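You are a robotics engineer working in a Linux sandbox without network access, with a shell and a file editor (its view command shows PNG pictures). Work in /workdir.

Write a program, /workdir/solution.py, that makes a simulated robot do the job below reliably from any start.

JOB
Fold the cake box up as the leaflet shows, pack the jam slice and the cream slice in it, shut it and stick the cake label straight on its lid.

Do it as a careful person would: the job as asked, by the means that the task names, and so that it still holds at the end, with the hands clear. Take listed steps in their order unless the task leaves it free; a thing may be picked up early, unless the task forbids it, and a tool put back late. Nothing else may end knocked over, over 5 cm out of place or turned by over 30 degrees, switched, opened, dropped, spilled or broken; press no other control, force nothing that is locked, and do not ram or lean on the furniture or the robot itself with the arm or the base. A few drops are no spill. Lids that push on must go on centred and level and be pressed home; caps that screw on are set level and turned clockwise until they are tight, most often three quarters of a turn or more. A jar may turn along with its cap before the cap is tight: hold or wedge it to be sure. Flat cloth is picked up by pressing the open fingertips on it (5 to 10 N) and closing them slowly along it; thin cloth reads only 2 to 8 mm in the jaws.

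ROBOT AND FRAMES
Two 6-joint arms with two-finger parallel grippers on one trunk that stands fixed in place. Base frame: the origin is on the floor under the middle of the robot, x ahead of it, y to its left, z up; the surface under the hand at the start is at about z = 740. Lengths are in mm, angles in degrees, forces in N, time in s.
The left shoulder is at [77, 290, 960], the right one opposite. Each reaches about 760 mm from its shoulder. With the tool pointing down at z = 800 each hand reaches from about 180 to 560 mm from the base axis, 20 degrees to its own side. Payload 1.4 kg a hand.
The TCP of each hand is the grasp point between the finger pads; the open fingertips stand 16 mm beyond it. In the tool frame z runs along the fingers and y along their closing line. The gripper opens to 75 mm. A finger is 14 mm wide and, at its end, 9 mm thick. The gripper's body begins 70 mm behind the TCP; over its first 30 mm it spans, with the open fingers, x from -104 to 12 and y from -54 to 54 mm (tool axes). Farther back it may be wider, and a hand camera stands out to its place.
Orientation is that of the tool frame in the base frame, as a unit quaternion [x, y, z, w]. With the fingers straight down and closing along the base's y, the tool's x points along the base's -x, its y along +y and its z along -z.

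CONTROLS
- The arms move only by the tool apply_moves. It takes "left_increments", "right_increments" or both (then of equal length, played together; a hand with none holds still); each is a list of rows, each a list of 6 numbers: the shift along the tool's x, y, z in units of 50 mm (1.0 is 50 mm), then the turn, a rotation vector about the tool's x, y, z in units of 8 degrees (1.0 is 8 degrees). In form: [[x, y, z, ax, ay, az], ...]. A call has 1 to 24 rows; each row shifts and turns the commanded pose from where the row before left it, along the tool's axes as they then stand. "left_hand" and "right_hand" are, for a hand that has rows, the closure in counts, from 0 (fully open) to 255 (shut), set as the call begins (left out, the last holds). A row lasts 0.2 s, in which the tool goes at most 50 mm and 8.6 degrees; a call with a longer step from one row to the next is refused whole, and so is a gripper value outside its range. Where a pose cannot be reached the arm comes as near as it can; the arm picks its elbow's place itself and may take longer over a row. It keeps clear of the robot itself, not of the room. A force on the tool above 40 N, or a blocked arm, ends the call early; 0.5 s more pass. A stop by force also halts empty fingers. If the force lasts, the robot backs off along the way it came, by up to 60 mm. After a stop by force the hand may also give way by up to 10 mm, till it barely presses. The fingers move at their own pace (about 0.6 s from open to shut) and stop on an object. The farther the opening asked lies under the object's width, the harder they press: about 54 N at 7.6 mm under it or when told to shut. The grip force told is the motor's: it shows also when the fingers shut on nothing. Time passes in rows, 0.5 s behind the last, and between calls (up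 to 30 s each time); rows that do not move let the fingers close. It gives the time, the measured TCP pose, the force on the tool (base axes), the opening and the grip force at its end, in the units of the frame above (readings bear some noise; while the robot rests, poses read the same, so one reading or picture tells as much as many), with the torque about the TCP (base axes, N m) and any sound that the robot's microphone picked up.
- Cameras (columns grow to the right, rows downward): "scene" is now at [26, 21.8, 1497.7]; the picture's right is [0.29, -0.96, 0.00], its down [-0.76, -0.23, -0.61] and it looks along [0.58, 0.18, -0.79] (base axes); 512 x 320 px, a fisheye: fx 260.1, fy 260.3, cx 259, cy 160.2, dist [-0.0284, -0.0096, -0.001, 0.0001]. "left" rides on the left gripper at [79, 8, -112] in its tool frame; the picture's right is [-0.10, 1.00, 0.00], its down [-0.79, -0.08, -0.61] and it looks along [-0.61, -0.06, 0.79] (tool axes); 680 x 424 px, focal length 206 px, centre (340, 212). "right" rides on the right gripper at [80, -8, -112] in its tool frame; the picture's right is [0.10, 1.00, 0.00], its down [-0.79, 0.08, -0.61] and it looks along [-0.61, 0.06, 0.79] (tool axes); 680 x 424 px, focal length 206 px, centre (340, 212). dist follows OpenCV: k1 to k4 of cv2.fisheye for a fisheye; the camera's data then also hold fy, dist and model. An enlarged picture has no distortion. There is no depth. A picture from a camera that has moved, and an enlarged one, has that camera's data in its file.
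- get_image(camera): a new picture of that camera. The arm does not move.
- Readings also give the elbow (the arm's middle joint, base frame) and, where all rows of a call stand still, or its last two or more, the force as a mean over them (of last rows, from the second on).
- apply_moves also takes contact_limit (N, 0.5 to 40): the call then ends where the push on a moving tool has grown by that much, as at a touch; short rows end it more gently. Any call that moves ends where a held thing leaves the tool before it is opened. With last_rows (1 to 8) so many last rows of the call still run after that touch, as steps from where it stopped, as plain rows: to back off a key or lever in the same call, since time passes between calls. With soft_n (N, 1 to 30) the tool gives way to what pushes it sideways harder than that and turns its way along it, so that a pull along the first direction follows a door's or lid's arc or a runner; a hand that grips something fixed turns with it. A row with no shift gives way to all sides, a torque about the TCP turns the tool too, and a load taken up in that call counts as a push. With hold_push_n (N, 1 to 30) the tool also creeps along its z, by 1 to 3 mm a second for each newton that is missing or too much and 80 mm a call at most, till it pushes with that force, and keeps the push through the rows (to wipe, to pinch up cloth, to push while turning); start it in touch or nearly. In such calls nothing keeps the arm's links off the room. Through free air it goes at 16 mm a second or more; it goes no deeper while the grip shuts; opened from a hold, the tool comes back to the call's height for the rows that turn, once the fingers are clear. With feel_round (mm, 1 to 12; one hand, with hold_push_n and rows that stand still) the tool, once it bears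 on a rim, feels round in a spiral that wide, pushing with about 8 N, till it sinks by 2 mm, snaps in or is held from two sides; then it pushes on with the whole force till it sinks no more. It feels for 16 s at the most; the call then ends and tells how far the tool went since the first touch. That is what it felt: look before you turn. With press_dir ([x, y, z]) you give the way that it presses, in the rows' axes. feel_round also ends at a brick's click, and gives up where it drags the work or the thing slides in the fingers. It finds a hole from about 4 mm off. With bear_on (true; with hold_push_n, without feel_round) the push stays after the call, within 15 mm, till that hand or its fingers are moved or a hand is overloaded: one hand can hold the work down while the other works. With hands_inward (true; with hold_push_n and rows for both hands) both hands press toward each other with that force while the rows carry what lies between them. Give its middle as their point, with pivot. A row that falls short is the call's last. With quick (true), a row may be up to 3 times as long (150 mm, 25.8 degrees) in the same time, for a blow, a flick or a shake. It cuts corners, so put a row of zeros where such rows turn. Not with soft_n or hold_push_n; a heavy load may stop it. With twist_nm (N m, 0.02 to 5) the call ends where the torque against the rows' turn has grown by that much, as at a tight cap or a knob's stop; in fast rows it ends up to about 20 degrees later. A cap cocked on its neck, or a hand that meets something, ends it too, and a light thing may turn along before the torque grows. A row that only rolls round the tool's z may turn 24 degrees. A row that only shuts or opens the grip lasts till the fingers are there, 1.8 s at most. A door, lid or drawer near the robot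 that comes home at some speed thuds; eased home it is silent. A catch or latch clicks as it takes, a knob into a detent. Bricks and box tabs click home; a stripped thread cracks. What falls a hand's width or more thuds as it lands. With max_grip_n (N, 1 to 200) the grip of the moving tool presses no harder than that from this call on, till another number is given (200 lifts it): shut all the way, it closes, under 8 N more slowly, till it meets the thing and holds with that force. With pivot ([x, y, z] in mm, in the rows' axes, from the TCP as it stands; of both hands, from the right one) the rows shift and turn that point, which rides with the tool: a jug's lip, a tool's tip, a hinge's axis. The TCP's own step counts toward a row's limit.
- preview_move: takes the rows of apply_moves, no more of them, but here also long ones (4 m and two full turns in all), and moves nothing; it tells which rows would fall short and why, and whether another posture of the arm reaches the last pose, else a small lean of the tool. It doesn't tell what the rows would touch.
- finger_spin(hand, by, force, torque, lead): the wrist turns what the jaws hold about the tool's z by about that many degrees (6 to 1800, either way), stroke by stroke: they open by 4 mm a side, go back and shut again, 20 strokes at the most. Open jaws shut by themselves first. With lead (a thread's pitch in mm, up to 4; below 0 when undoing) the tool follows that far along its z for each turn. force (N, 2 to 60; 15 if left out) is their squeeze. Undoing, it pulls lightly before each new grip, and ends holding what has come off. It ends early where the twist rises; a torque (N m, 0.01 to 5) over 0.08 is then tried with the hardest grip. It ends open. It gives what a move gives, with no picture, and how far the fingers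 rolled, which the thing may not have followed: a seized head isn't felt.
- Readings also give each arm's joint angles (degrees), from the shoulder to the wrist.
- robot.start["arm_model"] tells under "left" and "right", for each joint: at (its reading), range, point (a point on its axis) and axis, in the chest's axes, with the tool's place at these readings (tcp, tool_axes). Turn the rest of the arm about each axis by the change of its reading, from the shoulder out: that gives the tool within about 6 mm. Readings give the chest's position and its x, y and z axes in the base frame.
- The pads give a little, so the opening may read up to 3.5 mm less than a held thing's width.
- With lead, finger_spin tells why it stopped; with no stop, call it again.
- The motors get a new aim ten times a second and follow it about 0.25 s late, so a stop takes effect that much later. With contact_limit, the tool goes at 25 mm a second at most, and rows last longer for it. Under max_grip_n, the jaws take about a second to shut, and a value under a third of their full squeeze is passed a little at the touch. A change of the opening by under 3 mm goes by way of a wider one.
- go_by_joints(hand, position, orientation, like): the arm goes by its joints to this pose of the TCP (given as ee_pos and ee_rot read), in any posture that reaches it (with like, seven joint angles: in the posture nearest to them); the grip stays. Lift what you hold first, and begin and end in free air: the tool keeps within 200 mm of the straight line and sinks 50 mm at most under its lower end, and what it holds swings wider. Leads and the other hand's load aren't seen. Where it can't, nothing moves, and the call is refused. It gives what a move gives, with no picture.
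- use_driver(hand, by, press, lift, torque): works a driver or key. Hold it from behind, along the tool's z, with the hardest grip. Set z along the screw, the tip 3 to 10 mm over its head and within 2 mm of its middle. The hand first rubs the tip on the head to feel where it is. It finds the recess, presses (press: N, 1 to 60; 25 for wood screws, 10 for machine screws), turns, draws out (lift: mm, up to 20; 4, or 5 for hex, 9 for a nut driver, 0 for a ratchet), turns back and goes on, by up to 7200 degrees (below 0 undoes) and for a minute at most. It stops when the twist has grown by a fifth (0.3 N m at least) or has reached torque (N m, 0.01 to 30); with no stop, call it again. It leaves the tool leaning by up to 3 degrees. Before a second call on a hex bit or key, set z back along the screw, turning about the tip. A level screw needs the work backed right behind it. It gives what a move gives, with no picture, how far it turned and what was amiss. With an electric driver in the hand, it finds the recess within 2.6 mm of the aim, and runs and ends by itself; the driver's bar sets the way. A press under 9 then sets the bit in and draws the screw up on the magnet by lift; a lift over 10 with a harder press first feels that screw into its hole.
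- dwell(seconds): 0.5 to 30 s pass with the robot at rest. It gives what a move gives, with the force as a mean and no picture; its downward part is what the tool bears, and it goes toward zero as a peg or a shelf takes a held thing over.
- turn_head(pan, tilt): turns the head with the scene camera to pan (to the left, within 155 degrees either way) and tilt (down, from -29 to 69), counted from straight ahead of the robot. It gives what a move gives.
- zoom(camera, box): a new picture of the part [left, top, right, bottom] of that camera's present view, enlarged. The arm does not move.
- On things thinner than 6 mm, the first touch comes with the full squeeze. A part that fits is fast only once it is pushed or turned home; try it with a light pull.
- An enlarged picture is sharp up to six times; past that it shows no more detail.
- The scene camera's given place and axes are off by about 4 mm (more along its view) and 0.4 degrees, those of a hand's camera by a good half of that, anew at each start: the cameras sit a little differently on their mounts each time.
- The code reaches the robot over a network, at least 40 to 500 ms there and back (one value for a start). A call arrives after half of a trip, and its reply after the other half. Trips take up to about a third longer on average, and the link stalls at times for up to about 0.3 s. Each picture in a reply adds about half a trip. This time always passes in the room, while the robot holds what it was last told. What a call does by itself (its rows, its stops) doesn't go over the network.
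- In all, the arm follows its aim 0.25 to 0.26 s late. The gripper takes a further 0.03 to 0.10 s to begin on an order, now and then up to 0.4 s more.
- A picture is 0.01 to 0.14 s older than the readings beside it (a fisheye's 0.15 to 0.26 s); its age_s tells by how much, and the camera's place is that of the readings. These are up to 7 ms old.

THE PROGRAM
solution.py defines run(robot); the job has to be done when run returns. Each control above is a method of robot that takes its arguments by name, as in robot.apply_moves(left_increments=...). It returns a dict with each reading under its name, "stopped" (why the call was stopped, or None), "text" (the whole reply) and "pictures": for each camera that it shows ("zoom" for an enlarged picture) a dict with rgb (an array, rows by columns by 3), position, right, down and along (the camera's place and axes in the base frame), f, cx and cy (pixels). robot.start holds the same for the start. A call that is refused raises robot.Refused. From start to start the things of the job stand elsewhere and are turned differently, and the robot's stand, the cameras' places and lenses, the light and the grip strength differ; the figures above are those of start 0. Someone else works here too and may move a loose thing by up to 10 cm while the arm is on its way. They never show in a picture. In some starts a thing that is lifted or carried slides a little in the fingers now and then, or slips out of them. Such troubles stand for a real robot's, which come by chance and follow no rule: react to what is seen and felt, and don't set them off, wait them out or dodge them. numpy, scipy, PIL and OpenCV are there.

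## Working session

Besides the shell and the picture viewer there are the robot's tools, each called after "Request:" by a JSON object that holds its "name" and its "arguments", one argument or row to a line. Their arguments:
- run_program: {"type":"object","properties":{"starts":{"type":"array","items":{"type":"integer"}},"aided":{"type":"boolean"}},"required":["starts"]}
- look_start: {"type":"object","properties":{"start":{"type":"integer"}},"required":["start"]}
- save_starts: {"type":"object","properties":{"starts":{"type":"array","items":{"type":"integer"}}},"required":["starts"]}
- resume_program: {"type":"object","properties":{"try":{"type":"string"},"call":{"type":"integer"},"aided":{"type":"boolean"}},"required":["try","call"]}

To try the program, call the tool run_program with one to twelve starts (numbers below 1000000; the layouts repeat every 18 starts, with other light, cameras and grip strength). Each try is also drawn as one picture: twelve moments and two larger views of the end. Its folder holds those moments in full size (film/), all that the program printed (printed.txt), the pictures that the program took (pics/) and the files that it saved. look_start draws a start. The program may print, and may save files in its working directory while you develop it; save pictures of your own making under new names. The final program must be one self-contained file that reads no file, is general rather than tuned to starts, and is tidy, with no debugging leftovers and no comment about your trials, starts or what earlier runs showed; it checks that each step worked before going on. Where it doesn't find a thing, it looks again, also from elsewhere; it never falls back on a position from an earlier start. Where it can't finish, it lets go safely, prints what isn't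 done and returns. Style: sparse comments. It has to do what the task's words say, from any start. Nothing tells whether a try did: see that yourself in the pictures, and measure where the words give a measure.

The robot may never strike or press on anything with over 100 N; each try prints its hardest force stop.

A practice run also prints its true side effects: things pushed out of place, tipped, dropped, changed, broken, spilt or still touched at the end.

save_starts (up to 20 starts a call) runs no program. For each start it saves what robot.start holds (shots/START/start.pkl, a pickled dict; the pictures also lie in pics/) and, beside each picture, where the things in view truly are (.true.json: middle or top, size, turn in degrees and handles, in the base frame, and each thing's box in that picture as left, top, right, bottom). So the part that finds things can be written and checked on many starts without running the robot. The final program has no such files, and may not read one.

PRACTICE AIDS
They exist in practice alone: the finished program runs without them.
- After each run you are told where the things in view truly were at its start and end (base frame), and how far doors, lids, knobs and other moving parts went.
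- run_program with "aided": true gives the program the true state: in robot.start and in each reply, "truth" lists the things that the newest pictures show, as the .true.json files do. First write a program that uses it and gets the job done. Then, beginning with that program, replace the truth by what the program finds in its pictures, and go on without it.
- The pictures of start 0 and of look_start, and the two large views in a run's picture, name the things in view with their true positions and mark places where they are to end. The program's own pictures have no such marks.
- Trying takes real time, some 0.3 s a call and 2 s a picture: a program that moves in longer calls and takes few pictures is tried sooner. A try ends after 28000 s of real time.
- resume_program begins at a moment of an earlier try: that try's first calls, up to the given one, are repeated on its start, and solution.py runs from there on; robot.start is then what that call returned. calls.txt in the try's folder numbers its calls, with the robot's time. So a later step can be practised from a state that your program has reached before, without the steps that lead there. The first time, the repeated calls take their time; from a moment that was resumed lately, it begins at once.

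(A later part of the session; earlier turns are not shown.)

```bash
cd /workdir && for s in 0 5 7 10 14 2; do echo "== $s"; cat runs/075_start$s/log.txt | cut -c1-170 | grep -v "^  File\|^    \|Traceback" | tail -n $([ $s = 0 ] && echo 200 || echo 45); done
```

```text
== 0
box 0.91 [429.5 -28.4 740. ] -118.98872031973633 {'edge': 272.0, 'foot': 672.0, 'wall': 552.0, 'level': -0.027028560638427734}
jam slice 0.68 [344.7 181.5 767. ] -145 ([343.0, 174.0, 753.0], -146.0)
cream slice 0.6 [388.5 278.8 767. ] -5 ([386.0, 272.0, 753.0], -6.0)
cake label 0.71 [ 476.2 -412.5  815. ] -106 ([473.0, -425.0, 815.0], -106.0)
right 170 right 166 right 139 right 154 right 177 left 146 left 119 left 135 left 146 left 169 rms 0.67 [-4.5 -9.6 -0.3] [ 0.4 -0.  -0.1 -2.7  0.7 -0.1 -0.   0.3 -1.2  1.
scene 241 [-1.  -4.2  4.8] [-0.2  0.3 -0.3]
CAL 26 [-0.2 -0.6  0. ] 0.43328604000621823
  cake label 0.85 [-3.4  0.5  0. ] -0.3
  jam slice 0.82 [0.7 0.  0. ] -0.0
  close jam slice 0.78 [0.7 1.3 0. ] -0.2
  took jam slice 34.43328604000621 0 41.2
  cream slice 0.84 [ 2.3 -1.1  0. ] 0.2
  close cream slice 0.44 [-20.3 -54.2   0. ] 2.5
MOVED
  cream slice 0.83 [ 1.8 -0.5  0. ] 0.2
  close cream slice 0.72 [1.4 0.4 0. ] -0.4
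  took cream slice -5.566713959993791 0 41.4
68 107 lift row=0 rwt=39 riw=26 | 426 -37 -119.0  [159 -17  40] [-3 -3 -3]
69 109 66 row=0 rwt=46 riw=24 | 426 -37 -119.0  [147 -17  18] [-6 -1 -7]
70 110 88 row=0 rwt=74 riw=22 | 426 -37 -119.0  [138 -17  24] [-2  1  3]
71 111 120 row=0 rwt=109 riw=20 | 426 -37 -119.0  [121 -17  26] [-3  3  3]
72 113 155 row=-0 rwt=154 riw=-8 | 426 -37 -119.0  [114 -16  18] [ -6   0 -14]
74 117 flap row=0 rwt=79 riw=2 | 426 -37 -119.0  [177 -17  79] [-1 -1  3]
86 133 carried | 345 -13 -91.0  [143   0  80] [-2  2  2]
98 150 lift low=0 lwt=13 liw=56 | 345 -13 -91.0  [-159  -18   40] [ 2 -1 -1]
99 152 66 low=0 lwt=10 liw=72 | 345 -13 -91.0  [-148  -16   19] [ 4  0 -4]
100 153 88 low=0 lwt=15 liw=90 | 345 -13 -91.0  [-139  -16   24] [ 4 -3  2]
101 154 120 low=0 lwt=12 liw=121 | 345 -13 -91.0  [-123  -17   25] [3 2 1]
102 156 155 low=0 lwt=1 liw=151 | 345 -13 -91.0  [-117  -18   17] [  5   2 -12]
104 160 flap low=0 lwt=3 liw=79 | 345 -12 -91.0  [-178  -19   81] [ 1 -2  1]
117 180 95 rlw=96 l=0 | 345 -12 -91.0  [ 75 147  31] [-1 -3 -2]
118 182 161 rlw=169 l=0 | 345 -12 -91.0  [ 53 148  13] [ 0 -9 -3]
120 186 wing rlw=87 l=0 | 345 -12 -91.0  [ 99 148  68] [ 2 -8  0]
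133 206 95 llw=97 l=0 | 345 -12 -91.0  [-74 146  31] [ 4 13 -1]
134 208 161 llw=163 l=0 | 345 -12 -91.0  [-51 147  14] [ 1  3 -4]
135 210 4.4407567150213065 llw=172 l=0 | 345 -12 -91.0  [-50 146  11] [ 1  3 -4]
137 214 wing llw=90 l=0 | 346 -12 -91.0  [-99 148  72] [-21 -70 -13]
147 230 carried | 361 -72 -1.0  [138  -1  80] [-25 -15  -5]
159 249 75 fw=86 lfe=0 rfe=1 | 361 -72 -1.0  [-21 -49  53] [-3  3 -2]
161 253 front fw=42 lfe=0 rfe=1 | 361 -72 -1.0  [ -20 -111   75] [-4  0  1]
174 273 110 fw=42 bw=0 l=0 tf=123 rbe=0 | 361 -72 -1.0  [-22 166  36] [ 3 -4 -1]
185 288 grip fw=42 bw=0 l=0 tf=58 rbe=0? | 361 -72 -1.0  [-21 201  20] [ 1 -2  0]
186 292 (78, 88, 96, -1, 1) fw=42 bw=79 l=8 tf=9 rbe=0? | 361 -72 -1.0  [-20  60 165] [  8 -12   6]
187 295 (35, 12, 36, 2, -1) fw=42 bw=20 l=-3 tf=21 rbe=0? | 361 -72 -1.0  [-22 201  59] [ 0 -6 -5]
188 296 (48, 2, 36, 5) fw=42 bw=25 l=-14 tf=27 rbe=0? | 361 -73 0.0  [-22 199  54] [  3 -15  -7]
189 298 (112, 22, 66, 8, -1) fw=42 bw=128 l=-96 tf=31 rbe=0? | 361 -73 -1.0  [-21 102 110] [ 2 -4 -2]
190 299 (155, 50, 78, 11, -1) fw=42 bw=147 l=-114 tf=49 rbe=0? | 361 -73 -1.0  [-22  78 102] [  4 -13  -5]
191 301 (165, 56, 76, 14, 0) fw=42 bw=152 l=-124 tf=55 rbe=-34 | 361 -73 -1.0  [-23  80  92] [ -2 -10  -8]
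192 303 (95, 0, 100, 2) fw=42 bw=105 l=-103 tf=96 rbe=-34? | 361 -73 -1.0  [-20 119  79] [ 2 -3 -2]
193 305 (90, 45, 100, 0, 1) fw=42 bw=92 l=-47 tf=55 rbe=-34? | 361 -73 -1.0  [-20 105 140] [ 3 -6  2]
196 308 back fw=41 bw=75 l=-54 tf=46 rbe=-34? | 361 -72 -1.0  [-22 110 171] [ 1 -1  2]
203 317 pin fw=41 lfe=0 rfe=1? bw=75 l=-54 | 361 -73 -1.0  [-33  28  -1] [  6  -5 -16]
204 321 120 fw=123 lfe=0 rfe=1 bw=75 l=-54 | 361 -72 -1.0  [-31 -24  38] [-2  5 -3]
205 324 168 fw=156 lfe=-47 rfe=-47 bw=75 l=-54 | 361 -72 -1.0  [-31 -12  21] [ -2   7 -20]
208 330 front fw=85 lfe=-32 rfe=-32 bw=75 l=-54 | 361 -72 -1.0  [-31 -68  76] [-4  2  2]
218 347 carried | 361 -16 -90.0  [144   1  81] [-1 -3  1]
227 358 clamp low=-1 lwt=-1 liw=73 | 365 -13 -89.0  [-156   -8   23] [ 1 -1 -5]
232 363 at fw=85 rfe=-32 | 365 -13 -89.0  [110 -60  30] [-2 -2 -3]
234 367 grip fw=89 rfe=46 | 365 -14 -89.0  [108 -24  27] [-2  0  0]
235 370 152 fw=89 rfe=149 | 367 -14 -88.0 1 [ 58 -27  27] [-2 -2 -2]
239 375 ear fw=85 rfe=76 | 364 -15 -89.0  [ 89 -22  83] [-2 -2  2]
244 381 at bw=74? rbe=-12 rlw=88 l=-55? | 364 -15 -89.0  [113  69  30] [-2 -2 -2]
246 386 grip bw=74? rbe=40 rlw=88 l=-55? | 368 -16 -88.0 1 [110  30  27] [-2 -4  1]
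247 389 152 bw=87 rbe=148 rlw=76 l=-60 | 365 -16 -89.0 1 [60 30 27] [-4  0 -2]
251 394 ear bw=87? rbe=76 rlw=76? l=-60? | 365 -16 -89.0  [ 90 -10  79] [-2 -3  1]
263 408 clamp row=-0 rwt=70 riw=1 | 364 -26 -89.0  [156  -6  24] [-3 -2 -5]
268 413 at fw=85 lfe=-32 | 365 -26 -89.0  [-105  -63   31] [-3 -2 -3]
270 417 grip fw=89 lfe=44 | 364 -25 -89.0  [-104  -28   28] [-1  0 -1]
271 420 152 fw=90 lfe=144 | 367 -26 -90.0  [-66 -28  28] [ 3  0 -3]
275 425 ear fw=85 lfe=74 | 366 -26 -90.0  [-87 -25  83] [-1 -3  1]
280 431 at bw=74? lbe=-15 llw=92 l=-60? | 366 -26 -90.0  [-110   66   32] [ 2  1 -2]
282 435 grip bw=74? lbe=40 llw=90 l=-60? | 365 -25 -90.0  [-108   26   28] [ 1  2 -1]
283 439 152 bw=84 lbe=145 llw=81 l=-66 | 364 -25 -89.0  [-63  28  28] [ 5  4 -2]
287 443 ear bw=85? lbe=74 llw=81? l=-66? | 364 -25 -89.0  [-87 -13  79] [-5 -5  0]
294 451 pull fw=81 bw=75 rfe=80 rbe=75 row=52 rwt=50 riw=-1 | 363 -25 -89.0  [113  -5  66] [-5 -1  2]
300 458 free fw=81 bw=74 rfe=76 rbe=75 row=23 rwt=75 riw=2 | 363 -25 -89.0  [155  -4   9] [-4 -1 -2]
301 461 75 fw=78 bw=70 rfe=87 rbe=86 row=81 rwt=75 riw=2 | 363 -25 -89.0  [95  4 43] [-4  0  0]
302 463 tilt fw=78 bw=70 rfe=87 rbe=86 row=80 rwt=75 riw=2 | 363 -25 -89.0  [96 -2 41] [-5 -5 -1]
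304 468 down fw=81 bw=70 rfe=89 rbe=89 row=88 rwt=84 riw=63 | 363 -25 -89.0  [93 -8  3] [ -3   0 -10]
311 478 land fw=81 bw=70? lfe=74 lbe=74 | 364 -25 -89.0  [-92  -3  49] [ 0  0 -8]
313 481 upright fw=87 bw=70? lfe=74 lbe=76 | 364 -25 -89.0  [-92   2  47] [  2   3 -10]
314 483 28 fw=87 bw=70? rfe=89 rbe=92 row=90 rwt=82 riw=73 | 364 -25 -89.0  [89 -5  4] [ 0 -3 -4]
  [315] ['stopped in row 2 (right hand): the held thing left the tool; the commanded pose is now the measured one']
316 485 18 fw=87 bw=70? rfe=89 rbe=90 row=89 rwt=82 riw=86 | 365 -24 -89.0  [87 -4  4] [ 0  0 -3]
317 487 11 fw=90 bw=70? rfe=89 rbe=90 row=90 rwt=74 riw=102 | 365 -23 -89.0  [87 -5  5] [ 0  1 -4]
319 489 pinch fw=91 bw=70? rfe=89 rbe=90 row=90 rwt=73 riw=107 | 364 -23 -89.0 1 [85 -4  9] [ 1 -1  3]
   gap 6.7 6.4
320 494 slide fw=92 bw=70? rfe=89 rbe=90 row=90 rwt=78 riw=102 | 363 -24 -89.0  [87 -8  3] [  0   1 -15]
323 497 pinch fw=92 bw=70? rfe=89 rbe=90 row=90 rwt=79 riw=102 | 363 -24 -89.0 1 [87 -5  9] [ 3 -5  3]
   gap 6.5 7.7
324 502 slide fw=92 bw=70? rfe=89 rbe=90 row=90 rwt=84 riw=96 | 362 -25 -89.0  [88 -7  3] [ -1   2 -18]
327 506 pinch fw=92 bw=70? rfe=89 rbe=90 row=90 rwt=85 riw=96 | 362 -25 -89.0 1 [88 -2 11] [ 0 -3  2]
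   gap 6.4 6.5
  [328] ['heard: click']
328 510 slide fw=92 bw=70? rfe=89 rbe=90 row=90 rwt=88 riw=92 | 362 -25 -89.0  [87 -6  4] [  1  -1 -13]
332 514 side fw=92? bw=70? rfe=89 rbe=89 row=90 rwt=88 riw=91 | 361 -26 -89.0 2 [123  -3  87] [ 0 -1  2]
  [346] ['stopped in row 1 (right hand): the force on the tool passed its limit at 40 N (the readings are from after the stop); the commanded pose is now the measured one
347 533 pull fw=83 bw=68 lfe=78 lbe=63 low=39 lwt=3 liw=59 | 366 -30 -89.0 2 [-119   -8   68] [3 1 1]
353 539 free fw=85 bw=68 lfe=74 lbe=63 low=16 lwt=3 liw=79 | 358 -35 -85.0  [-156   -6    8] [ 5  3 -1]
354 543 75 fw=85 bw=68 lfe=74 lbe=63 low=16 lwt=3 liw=79 | 367 -78 -83.0  [-88   4  44] [ 2 -1  0]
355 545 tilt fw=85 bw=68 lfe=74 lbe=63 low=16 lwt=3 liw=79 | 367 -78 -83.0  [-89  -2  44] [ 0 -2 -3]
357 550 down fw=85 bw=68 lfe=77 lbe=58 low=0 lwt=3 liw=79 | 369 -84 -84.0 1 [-95 -10   3] [  3   2 -10]
358 552 28 fw=85 bw=68 lfe=74 lbe=57 low=0 lwt=4 liw=98 | 369 -83 -84.0  [-88  -8   4] [ 0  0 -3]
359 554 18 fw=85 bw=68 lfe=74 lbe=58 low=0 lwt=2 liw=87 | 371 -89 -85.0  [-84  -7   4] [-5 -2 -2]
360 555 11 fw=85 bw=68 lfe=74 lbe=58 low=0 lwt=3 liw=86 | 370 -90 -85.0  [-81  -6   3] [-4 -2 -2]
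362 558 pinch fw=85 bw=68 lfe=74 lbe=58 low=5 lwt=4 liw=82 | 362 -88 -89.0  [-86  -5   9] [-1 -2  2]
   gap 1.3 30.5
363 562 slide fw=85 bw=68 lfe=74 lbe=58 low=0 lwt=-1 liw=92 | 358 -83 -89.0  [-91 -10   3] [  1   1 -15]
366 566 pinch fw=85 bw=68 lfe=74 lbe=58 low=6 lwt=4 liw=81 | 360 -86 -89.0  [-87  -5  11] [2 2 1]
   gap 1.6 22.3
367 571 slide fw=85 bw=68 lfe=74 lbe=58 low=-0 lwt=-0 liw=91 | 357 -83 -89.0  [-92 -10   2] [  2   2 -18]
370 575 pinch fw=85 bw=68 lfe=74 lbe=58 low=6 lwt=4 liw=81 | 360 -86 -89.0  [-87  -5  11] [-2 -2  1]
   gap 2.1 6.5
371 579 slide fw=85 bw=68 lfe=74 lbe=58 low=0 lwt=-0 liw=91 | 358 -84 -89.0  [-91  -8   3] [  0   0 -12]
375 583 side fw=85 bw=68 lfe=73 lbe=58 low=8 lwt=0 liw=78 | 359 -90 -88.0  [-124   -4   88] [ 0 -1  1]
RuntimeError: low=8.200999999999999

== 5
  took jam slice -88.21516064602532 0 41.4
  cream slice 0.78 [-2.9 -0.4  0. ] 0.7
53 88 lift low=0 lwt=32 liw=30 | 320 -40 -117.0  [-158  -21   36] [1 0 1]
54 90 66 low=0 lwt=36 liw=27 | 320 -40 -117.0  [-148  -17   18] [ 2  2 -3]
55 91 88 low=0 lwt=72 liw=26 | 320 -40 -117.0  [-137  -17   22] [ 2 -1  2]
56 92 120 low=0 lwt=113 liw=22 | 320 -40 -117.0  [-119  -19   24] [ 3 -4  2]
57 94 155 low=-0 lwt=139 liw=8 | 320 -40 -117.0  [-115  -18   19] [ 2  4 -9]
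59 98 flap low=0 lwt=72 liw=12 | 320 -40 -117.0  [-176  -20   78] [0 2 2]
71 114 carried | 308 47 -91.0  [-140   -3   81] [0 0 2]
84 132 lift row=0 rwt=38 riw=26 | 308 47 -91.0  [159 -18  40] [-3 -2 -2]
85 133 66 row=0 rwt=47 riw=23 | 308 47 -91.0  [146 -17  18] [-4 -1 -4]
86 135 88 row=0 rwt=76 riw=22 | 308 47 -91.0  [137 -17  22] [0 0 6]
87 136 120 row=0 rwt=113 riw=19 | 308 47 -91.0  [122 -17  24] [-1  2  2]
88 138 155 row=0 rwt=149 riw=-0 | 308 47 -91.0  [117 -18  16] [ -6   0 -15]
90 142 flap row=0 rwt=77 riw=10 | 308 47 -91.0  [175 -18  79] [ 2 -2  3]
103 160 95 rlw=91 l=0 | 308 46 -91.0  [ 77 146  30] [-2  0 -2]
104 162 161 rlw=162 l=0 | 308 46 -91.0  [ 53 147  14] [-3  4 -5]
105 164 4.452942962420904 rlw=172 l=0 | 308 46 -91.0  [ 51 146  11] [-1  1 -5]
107 167 wing rlw=91 l=0 | 308 46 -91.0  [ 97 147  68] [-3  6  3]
119 186 95 llw=101 l=0 | 308 46 -91.0  [-71 146  30] [ 1 -1  0]
120 188 161 llw=171 l=0 | 308 46 -91.0  [-49 146  13] [ 0 -1 -3]
122 192 wing llw=88 l=0 | 308 46 -91.0  [-96 146  67] [-2 -9  1]
132 208 carried | 355 -20 0.0  [128   1  78] [-13 -12  -2]
145 228 75 fw=80 lfe=0 rfe=0 | 354 -20 0.0  [-23 -53  48] [-1  4 -2]
147 231 front fw=38 lfe=0 rfe=0 | 355 -20 0.0  [ -23 -112   74] [-1  1  2]
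160 251 110 fw=38 bw=0 l=0 tf=123 rbe=0 | 355 -20 0.0  [-21 164  36] [-1 -1 -1]
171 266 grip fw=38 bw=0 l=0 tf=58 rbe=0? | 354 -20 0.0  [-23 200  20] [ 0  0 -2]
172 270 (78, 88, 96, -1, 1) fw=38 bw=80 l=7 tf=9 rbe=0? | 354 -20 0.0  [-22  55 164] [-5  7 -3]
173 273 (35, 12, 36, 2, -1) fw=38 bw=20 l=-4 tf=22 rbe=0? | 354 -20 0.0  [-24 197  58] [ 2 -1 -6]
174 273 (48, 2, 36, 5) fw=38 bw=26 l=-16 tf=29 rbe=0? | 354 -20 0.0  [-24 197  54] [  0 -15  -8]
175 276 (112, 22, 66, 8, -1) fw=38 bw=127 l=-98 tf=33 rbe=0? | 355 -22 -1.0  [-21 101 107] [-6  1 -1]
176 277 (155, 50, 78, 11, -1) fw=38 bw=148 l=-111 tf=45 rbe=0? | 355 -22 -1.0  [-21  73 106] [-4 -5 -8]
177 278 (165, 56, 76, 14, 0) fw=38 bw=155 l=-120 tf=48 rbe=-43 | 355 -22 -1.0  [-22  71  97] [ -8  -3 -10]
178 281 (95, 0, 100, 2) fw=38 bw=104 l=-101 tf=96 rbe=-43? | 355 -22 -1.0  [-20 118  78] [-5  4 -3]
179 282 (90, 45, 100, 0, 1) fw=38 bw=92 l=-47 tf=56 rbe=-43? | 355 -22 -1.0  [-21 101 139] [-7  9 -3]
182 286 back fw=38 bw=78 l=-53 tf=46 rbe=-43? | 355 -20 -1.0  [-23 107 171] [-7  9 -2]
189 294 pin fw=38 lfe=0 rfe=0? bw=78 l=-53 | 355 -20 -1.0  [-35  27  -1] [ -2   2 -15]
190 298 120 fw=122 lfe=0 rfe=0 bw=78 l=-53 | 355 -20 -1.0  [-32 -24  37] [ 0  4 -5]
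191 301 168 fw=155 lfe=-45 rfe=-45 bw=78 l=-53 | 355 -20 -1.0  [-33 -12  18] [ -2   6 -22]
194 308 front fw=86 lfe=-30 rfe=-30 bw=78 l=-53 | 355 -20 -1.0  [-35 -66  76] [-5  0  2]
204 325 carried | 313 -14 -90.0 1 [142   0  81] [ 0 -2  2]
213 335 clamp low=-1 lwt=61 liw=12 | 313 -9 -90.0  [-149  -10   21] [-6 -5 -2]
  [215] ['right hand out of reach, approached as far as the arm can: row 9 (row 9: joint 6 at its end (1 is at the shoulder); short by 5.0 mm and 1.0 degrees)']
RuntimeError: cut short

== 7
151 241 carried | 359 -72 -1.0  [141   1  78] [-38 -26  -7]
164 260 75 fw=81 lfe=0 rfe=0 | 359 -72 -1.0  [-21 -53  47] [-2  4 -1]
166 264 front fw=39 lfe=0 rfe=0 | 359 -73 -1.0  [ -22 -110   73] [1 1 3]
179 283 110 fw=39 bw=0 l=0 tf=121 rbe=0 | 359 -73 -1.0  [-22 166  35] [ 3 -3 -1]
190 296 grip fw=38 bw=0 l=0 tf=58 rbe=0? | 359 -73 -1.0  [-20 200  19] [0 0 2]
191 300 (78, 88, 96, -1, 1) fw=38 bw=79 l=8 tf=9 rbe=0? | 359 -72 0.0  [-16  59 164] [ 5 -9  5]
192 303 (35, 12, 36, 2, -1) fw=38 bw=21 l=-4 tf=20 rbe=0? | 359 -72 0.0  [-21 199  57] [ 4 -2 -1]
193 304 (48, 2, 36, 5) fw=38 bw=31 l=-23 tf=28 rbe=0? | 359 -73 -1.0  [-21 196  53] [  3 -12  -3]
194 306 (112, 22, 66, 8, -1) fw=38 bw=126 l=-94 tf=31 rbe=0? | 359 -73 -1.0  [-17 102 110] [ 1 -3 -1]
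195 308 (155, 50, 78, 11, -1) fw=38 bw=147 l=-111 tf=46 rbe=0? | 359 -73 -1.0  [-17  75 104] [ 1 -9 -6]
196 309 (165, 56, 76, 14, 0) fw=38 bw=152 l=-120 tf=51 rbe=-34 | 359 -73 -1.0  [-17  75  95] [-3 -8 -8]
197 311 (95, 0, 100, 2) fw=38 bw=106 l=-104 tf=95 rbe=-34? | 359 -73 -1.0  [-17 118  77] [ 0 -2 -1]
198 313 (90, 45, 100, 0, 1) fw=38 bw=92 l=-47 tf=54 rbe=-34? | 359 -73 -1.0  [-17 103 139] [ 2 -5  2]
201 316 back fw=38 bw=74 l=-52 tf=46 rbe=-34? | 360 -72 -1.0  [-24 108 171] [ 3 -1  3]
208 325 pin fw=38 lfe=0 rfe=0? bw=74 l=-52 | 360 -72 -1.0  [-36  29  -2] [ -1   2 -15]
209 328 120 fw=124 lfe=0 rfe=0 bw=74 l=-52 | 360 -72 -1.0  [-29 -22  36] [-5  2 -1]
210 332 168 fw=156 lfe=-48 rfe=-48 bw=74 l=-53 | 360 -72 -1.0  [-30 -11  19] [ -9   5 -17]
213 338 front fw=85 lfe=-33 rfe=-33 bw=74 l=-53 | 360 -72 -1.0  [-31 -62  75] [-6 -2  3]
223 354 carried | 359 -15 -90.0  [143   4  79] [ 2 -7  1]
232 364 clamp low=-0 lwt=63 liw=8 | 359 -8 -90.0  [-155   -7   22] [ 2  1 -4]
237 369 at fw=84 rfe=-33 | 359 -8 -90.0  [106 -63  28] [ 1  0 -1]
239 373 grip fw=90 rfe=44 | 359 -8 -90.0  [106 -25  27] [ 0 -1  0]
240 377 152 fw=90 rfe=147 | 361 -8 -89.0 1 [ 57 -27  27] [ 2 -4 -1]
244 381 ear fw=85 rfe=76 | 359 -9 -90.0  [ 87 -21  81] [ 3 -6  2]
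249 387 at bw=74? rbe=-14 rlw=86 l=-53? | 359 -9 -90.0  [109  69  30] [ 0 -8 -1]
251 391 grip bw=74? rbe=40 rlw=84 l=-53? | 362 -9 -89.0 1 [106  30  26] [ 3 -8  2]
252 394 152 bw=86 rbe=147 rlw=76 l=-65 | 359 -10 -90.0 1 [58 30 26] [ 1 -3 -1]
256 399 ear bw=86? rbe=75 rlw=77? l=-65? | 359 -10 -90.0  [ 87 -10  78] [ 4 -6  2]
268 413 clamp row=-0 rwt=68 riw=3 | 361 -18 -90.0  [151  -6  22] [ 1 -3 -3]
273 418 at fw=85 lfe=-33 | 361 -18 -90.0  [-106  -64   29] [-1  0 -2]
275 421 grip fw=90 lfe=44 | 362 -18 -91.0  [-105  -27   26] [-1  0  0]
276 424 152 fw=90 lfe=147 | 363 -18 -91.0  [-59 -29  26] [ 1  0 -1]
280 429 ear fw=85 lfe=75 | 362 -18 -91.0  [-86 -24  81] [3 2 3]
285 435 at bw=73? lbe=-15 llw=92 l=-64? | 362 -18 -91.0  [-109   65   29] [ 2  4 -1]
287 439 grip bw=73? lbe=40 llw=91 l=-64? | 364 -17 -91.0  [-108   27   24] [-1 -1  3]
288 443 152 bw=85 lbe=146 llw=76 l=-65 | 361 -17 -90.0  [-60  27  24] [-2 -2  0]
292 447 ear bw=85? lbe=76 llw=76? l=-65? | 362 -17 -91.0  [-89 -10  76] [-3 -5  3]
299 454 pull fw=80 bw=74 rfe=80 rbe=75 row=53 rwt=49 riw=-0 | 362 -17 -91.0  [112  -5  67] [-1 -2  1]
305 460 free fw=80 bw=74 rfe=76 rbe=75 row=23 rwt=73 riw=3 | 362 -17 -91.0  [152  -1   8] [ 1 -5  1]
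306 464 75 fw=77 bw=70 rfe=87 rbe=86 row=83 rwt=73 riw=3 | 362 -17 -91.0  [92  6 43] [ 0 -5  0]
307 466 tilt fw=77 bw=70 rfe=88 rbe=88 row=86 rwt=73 riw=3 | 362 -17 -91.0  [91 -1 41] [ 2 -5  0]
309 471 down fw=78 bw=69 rfe=90 rbe=89 row=89 rwt=79 riw=62 | 362 -17 -91.0  [88 -6  4] [ 3 -4 -9]
  [311] ['left hand out of reach, approached as far as the arm can: row 19 (row 19: the arm would meet the other arm; short by 2.0 mm and 8.0 degrees)']
RuntimeError: cut short

== 10
box 0.88 [432.  -30.2 740. ] -56.33483036424337 {'edge': 272.0, 'foot': 668.0, 'wall': 588.0, 'level': 0.0}
jam slice 0.66 [445.7 286.4 767. ] -169 ([444.0, 286.0, 753.0], -169.0)
cream slice 0.59 [581.  173.5 767. ] -42 ([578.0, 171.0, 755.0], -43.0)
cake label 0.77 [ 340.2 -304.3  815. ] -120 ([336.0, -307.0, 815.0], -120.0)
right 163 right 112 right 127 right 140 right 160 left 182 left 159 left 153 left 156 left 187 rms 0.8 [-4.7 -1.3 -0.3] [ 0.3 -0.   0.1 -1.5  1.   5.2 -0.   0.7 -1.   0.9
scene 232 [-2.2 -0.6  3.4] [ 0.1  0.2 -0.2]
CAL 26 [-0.8  0.3  0. ] -0.28505872057244375
  cake label 0.81 [ 0.8 -0.1  0. ] 0.4
  jam slice 0.82 [-2.1 -0.7  0. ] -0.1
  close jam slice 0.81 [-0.5  0.6  0. ] -1.0
  took jam slice 10.714941279427563 0 41.3
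  cream slice 0.79 [-0.8  0.4  0. ] 0.8
  close cream slice 0.65 [ 0.9 -1.9  0. ] 0.2
  took cream slice -43.28505872057244 15 42.0
62 96 lift low=0 lwt=42 liw=30 | 427 -31 -57.0  [-156  -15   48] [  6   0 -12]
63 98 66 low=0 lwt=36 liw=60 | 427 -31 -57.0  [-140  -15   24] [ 2 -2 -4]
64 99 88 low=0 lwt=44 liw=61 | 427 -31 -57.0  [-134  -16   28] [4 2 4]
65 100 120 low=0 lwt=65 liw=62 | 427 -31 -57.0  [-119  -16   29] [5 1 2]
66 102 155 low=0 lwt=79 liw=74 | 427 -31 -57.0  [-111  -14   21] [  6   0 -14]
68 106 flap low=0 lwt=40 liw=37 | 427 -31 -57.0  [-178  -20   79] [2 2 2]
RuntimeError: lwt=39.7

== 14
box 0.91 [436.1  19.3 740. ] -96.26231843079954 {'edge': 312.0, 'foot': 708.0, 'wall': 532.0, 'level': -0.07755851745605469}
jam slice 0.68 [630.3 164.6 767. ] -64 ([642.0, 169.0, 753.0], 116.0)
cream slice 0.61 [498.5 236.6 767. ] -114 ([507.0, 240.0, 755.0], -115.0)
cake label 0.76 [ 547.2 -290.   815. ] -89 ([553.0, -289.0, 815.0], -89.0)
right 200 right 171 right 151 right 157 right 198 left 154 left 115 left 140 left 157 left 196 rms 0.64 [7.1 3.3 0.1] [-0.5  0.   0.1  1.3 -0.7 -0.   0.1 -0.8 -0.8  1.4 -
scene 237 [ 4.6 -0.6  2.3] [ 0.2 -0.2  0.1]
CAL 26 [1.6 0.3 0. ] 0.21354352706273236
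  cake label 0.84 [-0.2 -0.2  0. ] -0.1
  cream slice 0.82 [0.2 0.3 0. ] 0.2
  close cream slice 0.81 [0.6 0.1 0. ] -0.0
  took cream slice -114.78645647293727 0 41.3
  jam slice 0.8 [-2.2 -1.5  0. ] 0.2
  close jam slice 0.56 [ 1.5 -4.3  0. ] -0.7
  took jam slice -63.78645647293729 45 41.5
62 112 lift low=0 lwt=19 liw=45 | 442 22 -96.0  [-159  -20   38] [2 0 0]
63 114 66 low=0 lwt=16 liw=59 | 442 22 -96.0  [-147  -18   20] [ 2  5 -3]
64 115 88 low=0 lwt=23 liw=79 | 442 22 -96.0  [-138  -18   22] [ 4 -4  3]
65 116 120 low=0 lwt=21 liw=117 | 442 22 -96.0  [-121  -19   23] [2 3 1]
66 118 155 low=0 lwt=8 liw=145 | 442 22 -96.0  [-119  -19   16] [ 4  4 -9]
68 123 flap low=0 lwt=9 liw=75 | 442 22 -96.0  [-176  -19   78] [0 5 2]
RuntimeError: lwt=8.7

== 2
198 314 120 fw=126 lfe=0 rfe=0 bw=75 l=-53 | 355 -58 -1.0  [-30 -22  34] [-3  2  0]
199 318 168 fw=162 lfe=-66 rfe=-66 bw=75 l=-53 | 355 -58 -1.0  [-30 -11  16] [ -5   4 -17]
202 324 front fw=86 lfe=-35 rfe=-35 bw=75 l=-53 | 355 -58 -1.0  [-32 -63  75] [-4 -2  4]
212 340 carried | 344 -8 -90.0  [140   2  80] [ 4 -7  1]
221 350 clamp low=-0 lwt=46 liw=25 | 344 -6 -90.0  [-151   -9   22] [ 0  0 -2]
226 355 at fw=86 rfe=-35 | 344 -6 -90.0  [104 -61  28] [ 5 -5 -1]
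228 360 grip fw=90 rfe=44 | 345 -6 -90.0  [105 -25  26] [ 2 -3  0]
229 364 152 fw=89 rfe=146 | 346 -6 -89.0  [ 59 -29  26] [ 4 -6 -1]
233 368 ear fw=86 rfe=77 | 346 -6 -90.0  [ 84 -22  82] [ 1 -2  3]
238 375 at bw=75? rbe=-18 rlw=92 l=-53? | 345 -6 -90.0  [107  69  30] [ 1 -4 -1]
240 379 grip bw=75? rbe=41 rlw=86 l=-53? | 347 -6 -89.0 1 [105  29  26] [ 2 -5  2]
241 383 152 bw=85 rbe=146 rlw=76 l=-64 | 344 -6 -90.0  [60 29 26] [ 5 -5 -1]
245 387 ear bw=85? rbe=77 rlw=76? l=-64? | 344 -6 -90.0  [ 87 -10  78] [ 3 -6  2]
257 401 clamp row=-2 rwt=2 riw=71 | 344 -7 -91.0  [150  -5  21] [ 1 -4  0]
262 406 at fw=86 lfe=-35 | 344 -6 -91.0  [-107  -66   28] [ 1  3 -2]
264 410 grip fw=89 lfe=45 | 345 -6 -91.0  [-104  -28   26] [2 3 0]
265 413 152 fw=90 lfe=148 | 346 -6 -91.0  [-60 -31  26] [ 2  1 -1]
269 418 ear fw=86 lfe=76 | 345 -6 -91.0  [-86 -26  83] [2 2 2]
274 425 at bw=75? lbe=-17 llw=93 l=-64? | 345 -6 -91.0  [-110   65   29] [ 1 -3 -1]
276 429 grip bw=75? lbe=39 llw=84 l=-64? | 344 -5 -91.0  [-108   26   25] [ 1 -1  2]
277 432 152 bw=85 lbe=145 llw=80 l=-65 | 343 -5 -90.0 1 [-61  25  25] [11  9 -1]
281 437 ear bw=85? lbe=74 llw=80? l=-65? | 343 -5 -91.0  [-89 -14  78] [-1 -2  1]
288 444 pull fw=82 bw=75 rfe=81 rbe=77 row=54 rwt=8 riw=41 | 342 -5 -91.0  [114  -5  69] [ 2 -3  0]
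294 451 free fw=82 bw=75 rfe=77 rbe=76 row=24 rwt=8 riw=67 | 342 -5 -91.0  [150  -3   8] [-1 -1  0]
295 455 75 fw=78 bw=72 rfe=88 rbe=88 row=86 rwt=11 riw=72 | 342 -5 -91.0  [90  6 43] [ 2 -3  1]
296 457 tilt fw=78 bw=72 rfe=89 rbe=89 row=89 rwt=11 riw=72 | 342 -5 -91.0  [90 -1 42] [ 1 -2 -1]
298 462 down fw=78 bw=72 rfe=89 rbe=89 row=88 rwt=15 riw=122 | 342 -5 -91.0  [90 -6  3] [ 2 -3 -9]
305 472 land fw=78 bw=72? lfe=76 lbe=72 | 342 -5 -91.0  [-93  -4  46] [ 1  1 -7]
307 474 upright fw=81 bw=72? lfe=76 lbe=75 | 342 -5 -91.0  [-92   1  45] [ 2  3 -9]
308 476 28 fw=80 bw=72? rfe=90 rbe=90 row=90 rwt=19 riw=133 | 343 -3 -91.0  [86 -3  4] [ 5 -5 -3]
  [309] ['stopped in row 4 (right hand): the held thing left the tool; the commanded pose is now the measured one']
310 478 18 fw=82 bw=72? rfe=90 rbe=90 row=90 rwt=37 riw=128 | 343 -4 -91.0  [87 -4  4] [ 3 -3 -3]
311 480 11 fw=82 bw=72? rfe=90 rbe=90 row=90 rwt=50 riw=126 | 343 -3 -92.0  [88 -4  4] [ 0  0 -4]
313 483 pinch fw=82 bw=72? rfe=90 rbe=90 row=90 rwt=54 riw=125 | 342 -8 -91.0 1 [90 -4  9] [-1  0  2]
   gap 6.1 7.7
314 488 slide fw=82 bw=72? rfe=90 rbe=90 row=90 rwt=56 riw=124 | 341 -8 -92.0  [90 -8  3] [ -3   3 -15]
317 492 pinch fw=82? bw=72? rfe=90 rbe=90 row=90 rwt=54 riw=126 | 343 -9 -91.0 1 [90 -4  9] [0 0 3]
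   gap 6.0 11.6
318 497 slide fw=82? bw=72? rfe=90 rbe=90 row=90 rwt=55 riw=124 | 342 -8 -92.0  [90 -8  3] [ -2   2 -18]
321 501 pinch fw=82? bw=72? rfe=90 rbe=90 row=90 rwt=53 riw=126 | 342 -9 -92.0 1 [90 -5  9] [-1  1  2]
   gap 5.2 50.3
322 505 slide fw=82? bw=72? rfe=90 rbe=90 row=90 rwt=55 riw=124 | 342 -9 -92.0  [91 -7  3] [ -2   3 -13]
326 509 side fw=82? bw=72? rfe=88 rbe=88 row=82 rwt=31 riw=90 | 339 -17 -92.0 11 [122  -5  86] [-5  4  4]
RuntimeError: row=49.5
```

```bash
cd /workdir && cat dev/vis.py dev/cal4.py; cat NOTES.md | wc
```

```text
TABLE=740.
SLICES=('jam slice','cream slice')
def campose(c): return V(*c['position']),np.column_stack([c['right'],c['down'],c['along']])
def withpose(c,p,R): return dict(c,position=p,right=R[:,0],down=R[:,1],along=R[:,2])
def sample(img,uv):
    uv=(uv-.5).astype(np.float32)
    return cv2.remap(img,uv[...,0],uv[...,1],cv2.INTER_LINEAR,borderMode=cv2.BORDER_REPLICATE)
def tones(rgb):
    """brightness, redness and blueness, on a log scale"""
    L=np.log(rgb.astype(np.float32)+8)
    return np.stack([L[...,1],L[...,0]-L[...,1],L[...,2]-L[...,1]],-1)
def plan_view(c,centre,z,half,mm):
    """the picture laid on the level z: columns along x, rows along y"""
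    g=np.arange(-half,half+mm/2,mm); P=np.stack(np.broadcast_arrays(centre[0]+g,centre[1]+g[:,None],z),-1); uv=proj(c,P); H,W=c['rgb'].shape[:2]
    seen=(uv>0).all(-1)&(uv<(W,H)).all(-1)&((P-c['position'])@c['along']>10)
    blur=mm*c['f']/norm(V(*centre[:2],z)-c['position'])/2.5
    return tones(sample(cv2.GaussianBlur(c['rgb'],(0,0),max(blur,.3)),uv))*seen[...,None],P
def match(img,pattern,yaws,mm,floor):
    """best score, offset from the image's middle, and turn of the pattern"""
    n=len(img); mid=(n-1)/2; grain=(np.indices((n,n)).sum(0)%2*2-1).astype(np.float32)*floor; found=[]
    pattern=np.dstack([pattern,np.zeros(pattern.shape[:2])]).astype(np.float32)
    for yaw in yaws:
        turned=cv2.warpAffine(img,cv2.getRotationMatrix2D((mid,mid),float(yaw),1),(n,n),borderMode=cv2.BORDER_REPLICATE)
        S=cv2.matchTemplate(np.dstack([turned,grain]),pattern,cv2.TM_CCOEFF_NORMED); j,i=np.unravel_index(S[1:-1,1:-1].argmax(),V(*S.shape).astype(int)-2); S=S[j:j+3,i:i+3]
        at=V(i+1+peak(S[1]),j+1+peak(S[:,1]))+(V(*pattern.shape[1::-1])-1)/2-mid
        found.append((float(S[1,1]),rot(Z,yaw)@V(*at*mm,0),float(yaw)))
    k=int(np.argmax([f[0] for f in found])); score,at,yaw=found[k]
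    if 0<k<len(found)-1: yaw+=peak([f[0] for f in found[k-1:k+2]])*(yaws[1]-yaws[0])
    return score,at,yaw
def peak(s): return float(np.clip((s[0]-s[2])/min(2*(s[0]-2*s[1]+s[2]),-1e-9),-.5,.5))
def pattern(name,mm):
    """top view of a slice or of the label, as brightness and redness"""
    k=4; w,h=(56,78) if name=='cake label' else(68,40); nx,ny=int(w/mm),int(h/mm)
    a,c=np.meshgrid((np.arange(nx*k)+.5-nx*k/2)*mm/k,(np.arange(ny*k)+.5-ny*k/2)*mm/k); img=np.zeros((*a.shape,3),np.uint8); img[:]=(228,220,205)
    if name=='jam slice': img[np.hypot(abs(abs(a)-10.5)-10.5,c)>7]=(165,22,35)
    elif name=='cream slice':
        for half,tall,colour in((14,33,(200,65,60)),(6.5,23,(222,165,150))): img[(np.hypot((abs(a)-16)/half,np.maximum(c+16,0)/tall)<1)&(c>-16)]=colour
    else:
        img[(abs(a)<17)&(c<7)&(c>-25)]=(195,180,170); img[np.hypot(a/7,(c-20)/8)<1]=(185,45,40); img[(abs(a)>24)|(abs(c)>35)]=(70,70,70)
    return tones(cv2.GaussianBlur(cv2.resize(img,(nx,ny),interpolation=cv2.INTER_AREA),(0,0),.7))[...,:2]
def find(c,name,near,z,reach,yaw=None):
    """score, place and turn of a slice or the label within reach of near"""
    steps=[(2.5,reach,np.arange(-180,0 if name=='jam slice' else 180,10.) if yaw is None else yaw+np.arange(-30,31,10.))]
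    for mm,half,yaws in steps+[(1.,8,None)]:
        view=plan_view(c,near,z,half+50,mm)[0]
        score,at,yaw=match(view[...,:2].copy(),pattern(name,mm),yaw+np.arange(-8,9,2.) if yaws is None else yaws,mm,.2); near=V(*near[:2],z)+at
    return score,near,yaw
def silhouette(A,eye,mm,half=256):
    """the box with the hinge angles A as it covers the table, seen from eye (box frame)"""
    n=int(half/mm)*2+1; img=np.zeros((n,n),np.uint8)
    for P in corners(A).values():
        P=eye+(P-eye)*(eye[2]/(eye[2]-P[:,2:])); cv2.fillPoly(img,[np.round((P[:,:2]/mm+n//2)*16).astype(np.int32)],255,cv2.LINE_AA,4)
    return img.astype(np.float32)/255
def corners(A): return {n:V(*PANELS[n][3])@R[:,:2].T+t for n,(R,t) in fold(A).items()}
def find_box(c,near,reach,A,yaws,level):
    """rough place and turn of the box from its pink outline"""
    mm=5; view,_=plan_view(c,near,TABLE,reach+260,mm); red=view[...,1]-level
    pink=np.clip(np.minimum(red-.12,.9-red)/.15,0,1)
    shape=silhouette(A,(c['position']-V(*near[:2],TABLE))@rot(Z,np.mean(yaws)),mm)
    score,at,yaw=match(pink,shape,yaws,mm,.05)
    return score,V(*near[:2],TABLE)+at,yaw
def step_at(profile,width):
    k=np.r_[np.ones(width),-np.ones(width)]
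    return int(np.convolve(profile,k,'valid').argmax())+width
def find_table(c,O,yaw):
    """front edge, far limit and left end of the free table top, and its redness"""
    mm=4; view,P=plan_view(c,(500,200),TABLE,520,mm); x,y=P[0,:,0],P[:,0,1]
    flat=silhouette({},V(0,0,1e3),mm); L=((P-O)@rot(Z,yaw))[...,:2]/mm+len(flat)/2
    near=lambda r:sample(cv2.dilate(np.pad(flat,30),np.ones((r,r))),L+30)>.3
    card=near(7); ref=np.median(view[near(21)&~card&(P[...,0]>O[0]-60)],0); d=view-ref
    bare=np.exp(-((d[...,1]/.07)**2+(d[...,2]/.07)**2+(np.minimum(d[...,0]+.5,0)/.3)**2))
    known=~card&(d[...,1]<.25)&(abs(y)<300)[:,None]; rows=(bare*known).sum(0)/(known.sum(0)+1)
    edge=x[x<400][step_at(rows[x<400],8)]
    far=(x>edge+300)&(x<edge+590); sheet=(cv2.blur(bare,(3,3))<.5)&(d[...,0]>.15)&(d[...,1]<.25)&~card
    wide=cv2.morphologyEx(sheet.astype(np.uint8),cv2.MORPH_OPEN,np.ones((23,3),np.uint8))[abs(y)<300][:,far].any(0)
    foot=x[far][wide.argmax()]-8 if wide.any() else edge+590
    cols=bare[:,(x>edge+350)&(x<edge+560)].mean(1); wall=y[y>330][step_at(-cols[y>330],8)]
    return dict(edge=float(edge),foot=float(foot),wall=float(wall),level=float(ref[1])),bare
from scipy.optimize import least_squares
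def rim_points(step=5):
    """points on the flat blank's outline, with their outward normals"""
    P,N=[],[]
    for poly in(V(*p[3]) for p in PANELS.values()):
        after=np.roll(poly,-1,0); turn=np.sign((poly[:,0]*after[:,1]-poly[:,1]*after[:,0]).sum())
        for a,d in zip(poly,after-poly):
            n=int(norm(d)/step)
            for t in(np.arange(n)+.5)/max(n,1): P.append((*(a+d*t),1.5)); N.append(V(d[1],-d[0],0)*turn/norm(d))
    P,N=V(*P),V(*N); flat=silhouette({},V(0,0,1e6),1); free=sample(flat,(P+N*6)[None,:,:2]+len(flat)/2)[0]<.1
    return P[free],N[free]
RIM_P,RIM_N=rim_points()
def pink_edges(c,uv,n,reach,pink,mask=None):
    """where the card ends along the normals n through the pixels uv"""
    H,W=c['rgb'].shape[:2]; s=np.arange(-reach-4,reach+4.01,.5)
    rgb=sample(c['rgb'],uv[:,None]+n[:,None]*s[None,:,None]).astype(np.float32); red=tones(rgb)[...,1]-pink
    D=rgb[...,0]-np.exp(pink-.35)*rgb[...,1]; g=(D[:,:-4]-D[:,4:])[:,6:-6]/(rgb.sum(-1)+30)[:,:-16]
    g*=(red[:,:-16]>-.14)&(red[:,:-16]<.3)&(red[:,16:]<-.18)
    k=np.clip(g.argmax(1),1,g.shape[1]-2); i=np.arange(len(k)); a,m,d=g[i,k-1],g[i,k],g[i,k+1]
    E=uv+n*(s[8:-8][k]+np.clip(.25*(a-d)/np.minimum(a-2*m+d,-1e-6),-.5,.5))[:,None]
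    ok=(m>.02)&(E>5).all(1)&(E<(W-5,H-5)).all(1)
    if mask is not None: ok&=sample(mask,E[None])[0]<.5
    return E,ok
def pink_level(c,P):
    uv=proj(c,P); H,W=c['rgb'].shape[:2]; uv=uv[(uv>0).all(1)&(uv<(W,H)).all(1)&((P-c['position'])@c['along']>20)]
    return float(np.percentile(tones(sample(c['rgb'],uv[None]))[0,:,1],65)) if len(uv) else .35
def fit_camera(c,O,B,mask=None,reaches=(30,16,8,4,3),prior=V(.1,.1,.1,.1,.1,.1)):
    """the camera's true place and axes from the outline of the flat blank, and how many edge points agree"""
    p,R=campose(c); P=O+RIM_P@B.T; N=RIM_N@B.T; pink=pink_level(c,O+(RIM_P*.7)@B.T); x=np.zeros(6)
    def moved(x):
        Q=expm(x[3:]*.3); return withpose(c,p+x[:3],Q@R)
    for reach in reaches:
        cam=moved(x); uv=proj(cam,P); t=proj(cam,P+np.cross(Z,N))-uv; n=np.c_[t[:,1],-t[:,0]]/np.hypot(*t.T)[:,None]
        n*=np.sign(((proj(cam,P+N)-uv)*n).sum(1))[:,None]
        E,ok=pink_edges(c,uv,n,reach,pink,mask); ok&=(P-p)@c['along']>20
        f=lambda x:((proj(moved(x),P[ok])-E[ok])*n[ok]).sum(1)
        for it in range(6):
            r=f(x); J=np.array([(f(x+e*.01)-r)/.01 for e in np.eye(6)]).T; w=1/(1+(r/(reach/6 if it>1 else reach/2))**2)
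            x=x-np.linalg.solve(J.T@(J*w[:,None])+np.diag(prior**2),J.T@(w*r)+prior**2*x)
    return *campose(moved(x)),int((abs(r)<1).sum())
def own_mask(c):
    dark=(c['rgb'].astype(int).sum(-1)<170).astype(np.uint8); dark[:170]=0; dark[:,:165]=0; dark[:,515:]=0
    return cv2.dilate(dark,np.ones((7,7),np.uint8)).astype(np.float32)
def true_cam(b,h,c):
    tp,tR=b.read(h); a,A=b.pose(h); p0,R0=campose(c); m=b.mem.get('mount',{}).get(h,np.zeros(6)); R=A@tR.T@R0
    return withpose(c,a+A@tR.T@(p0-tp)+R@m[:3],R@expm(m[3:]))
def bundle(shots,O):
    """the blank's shift and turn, then each arm's errors and its camera's mount"""
    spread=np.r_[6,6,.5,np.tile((.45,.15,.25,2.2,1.4,2.4,.6,.9,1.2,1.65,1.65,2.3,.1,.1,.3),2)]
    def misfit(x):
        out=[x/spread]; D=rot(Z,x[2])
        for h,q,at,axes,p,R in shots:
            e=x[3:18] if h=='left' else x[18:]; a,A=true_pose(h,q,e[:9]); cam=A@axes
            out+=[(O+V(*x[:2],0)+D@(p-O)-a-A@at-cam@e[9:12])/.5,logm(D@R@(cam@expm(e[12:])).T)/.1]
        return np.concatenate(out)
    r=least_squares(misfit,np.zeros(33),loss='soft_l1',f_scale=3,x_scale=spread,ftol=1e-4); return r.x,r.fun
def calibrate(b):
    O,B=b.mem['O'],b.mem['B']; c=scene(b,O+B@V(0,50,0),78); p,R,good=fit_camera(c,O,B,prior=V(.1,.1,.3,1,1,.1)); p0,R0=campose(c)
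    Q=R0@R.T; O=b.mem['O']=V(*(p0+Q@(O-p))[:2],TABLE); B=b.mem['B']=rot(Z,heading(Q@B)); shots=[]; C=O+B@V(0,30,0); C=V(np.clip(C[0],330,min(450,b.mem['table']['foot']-190)),np.clip(C[1],-60,60))
    for h,s in(('right',-1),('left',1)):
        for dx,dy,z,yaw,side,back in((-70,70,870,0,0,0),(-30,110,850,70,0,0),(-40,40,840,-35,30,0),(0,60,840,20,10,20),(-50,100,830,100,25,5)):
            R=rot(X,-s*side)@rot(Y,-back)@rot(Z,-s*yaw)@DOWN; p=V(max(C[0]+dx,290),C[1]+s*dy,z)
            for _ in range(12):
                if ik(h,p,R)[1]<.1 and ik(h,p,R)[0][3]<78: break
                p+=unit(V(77,s*290,z)-p)*15
            b.move(**{h:(p,R)},hold=1); view=b.pic(h)
            cp,cR,good=fit_camera(true_cam(b,h,view),O,B,own_mask(view))
            tp,tR=b.read(h); p0,R0=campose(view); print(h,good,end=' ')
            if good>60: shots.append((h,b.angles_now(h),tR.T@(p0-tp),tR.T@R0,cp,cR))
        stow(b,h)
    x,r=bundle(shots,O); print('rms',np.sqrt((r**2).mean()).round(2),x[:3],x[3:18],x[18:])
    b.off={'left':x[3:12],'right':x[18:27]}; b.mem.update(mount={'left':x[12:18],'right':x[27:]},O=O+V(x[0],x[1],0),B=rot(Z,x[2])@B); pickle.dump(shots,open('shots.pkl','wb'))
    p,R,good=fit_camera(c,b.mem['O'],b.mem['B'],prior=V(.2,.2,.2,.7,.7,.7)); b.mem['eye']=(p-c['position'],R@campose(c)[1].T); print('scene',good,p-c['position'],logm(b.mem['eye'][1]))
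def scene(b,P=None,half=62):
    """a scene picture, enlarged round the point P, with the camera's corrected place"""
    c=b.pic('scene') if P is None else b.zoom('scene',b.mem['head'],P,half)
    if P is None: b.mem['head']=dict(c,rgb=np.zeros(c['rgb'].shape[:2],bool))
    d,Q=b.mem.get('eye',(0,np.eye(3))); p,R=campose(c)
    return withpose(c,p+d,Q@R)
     78    2275   13736
```

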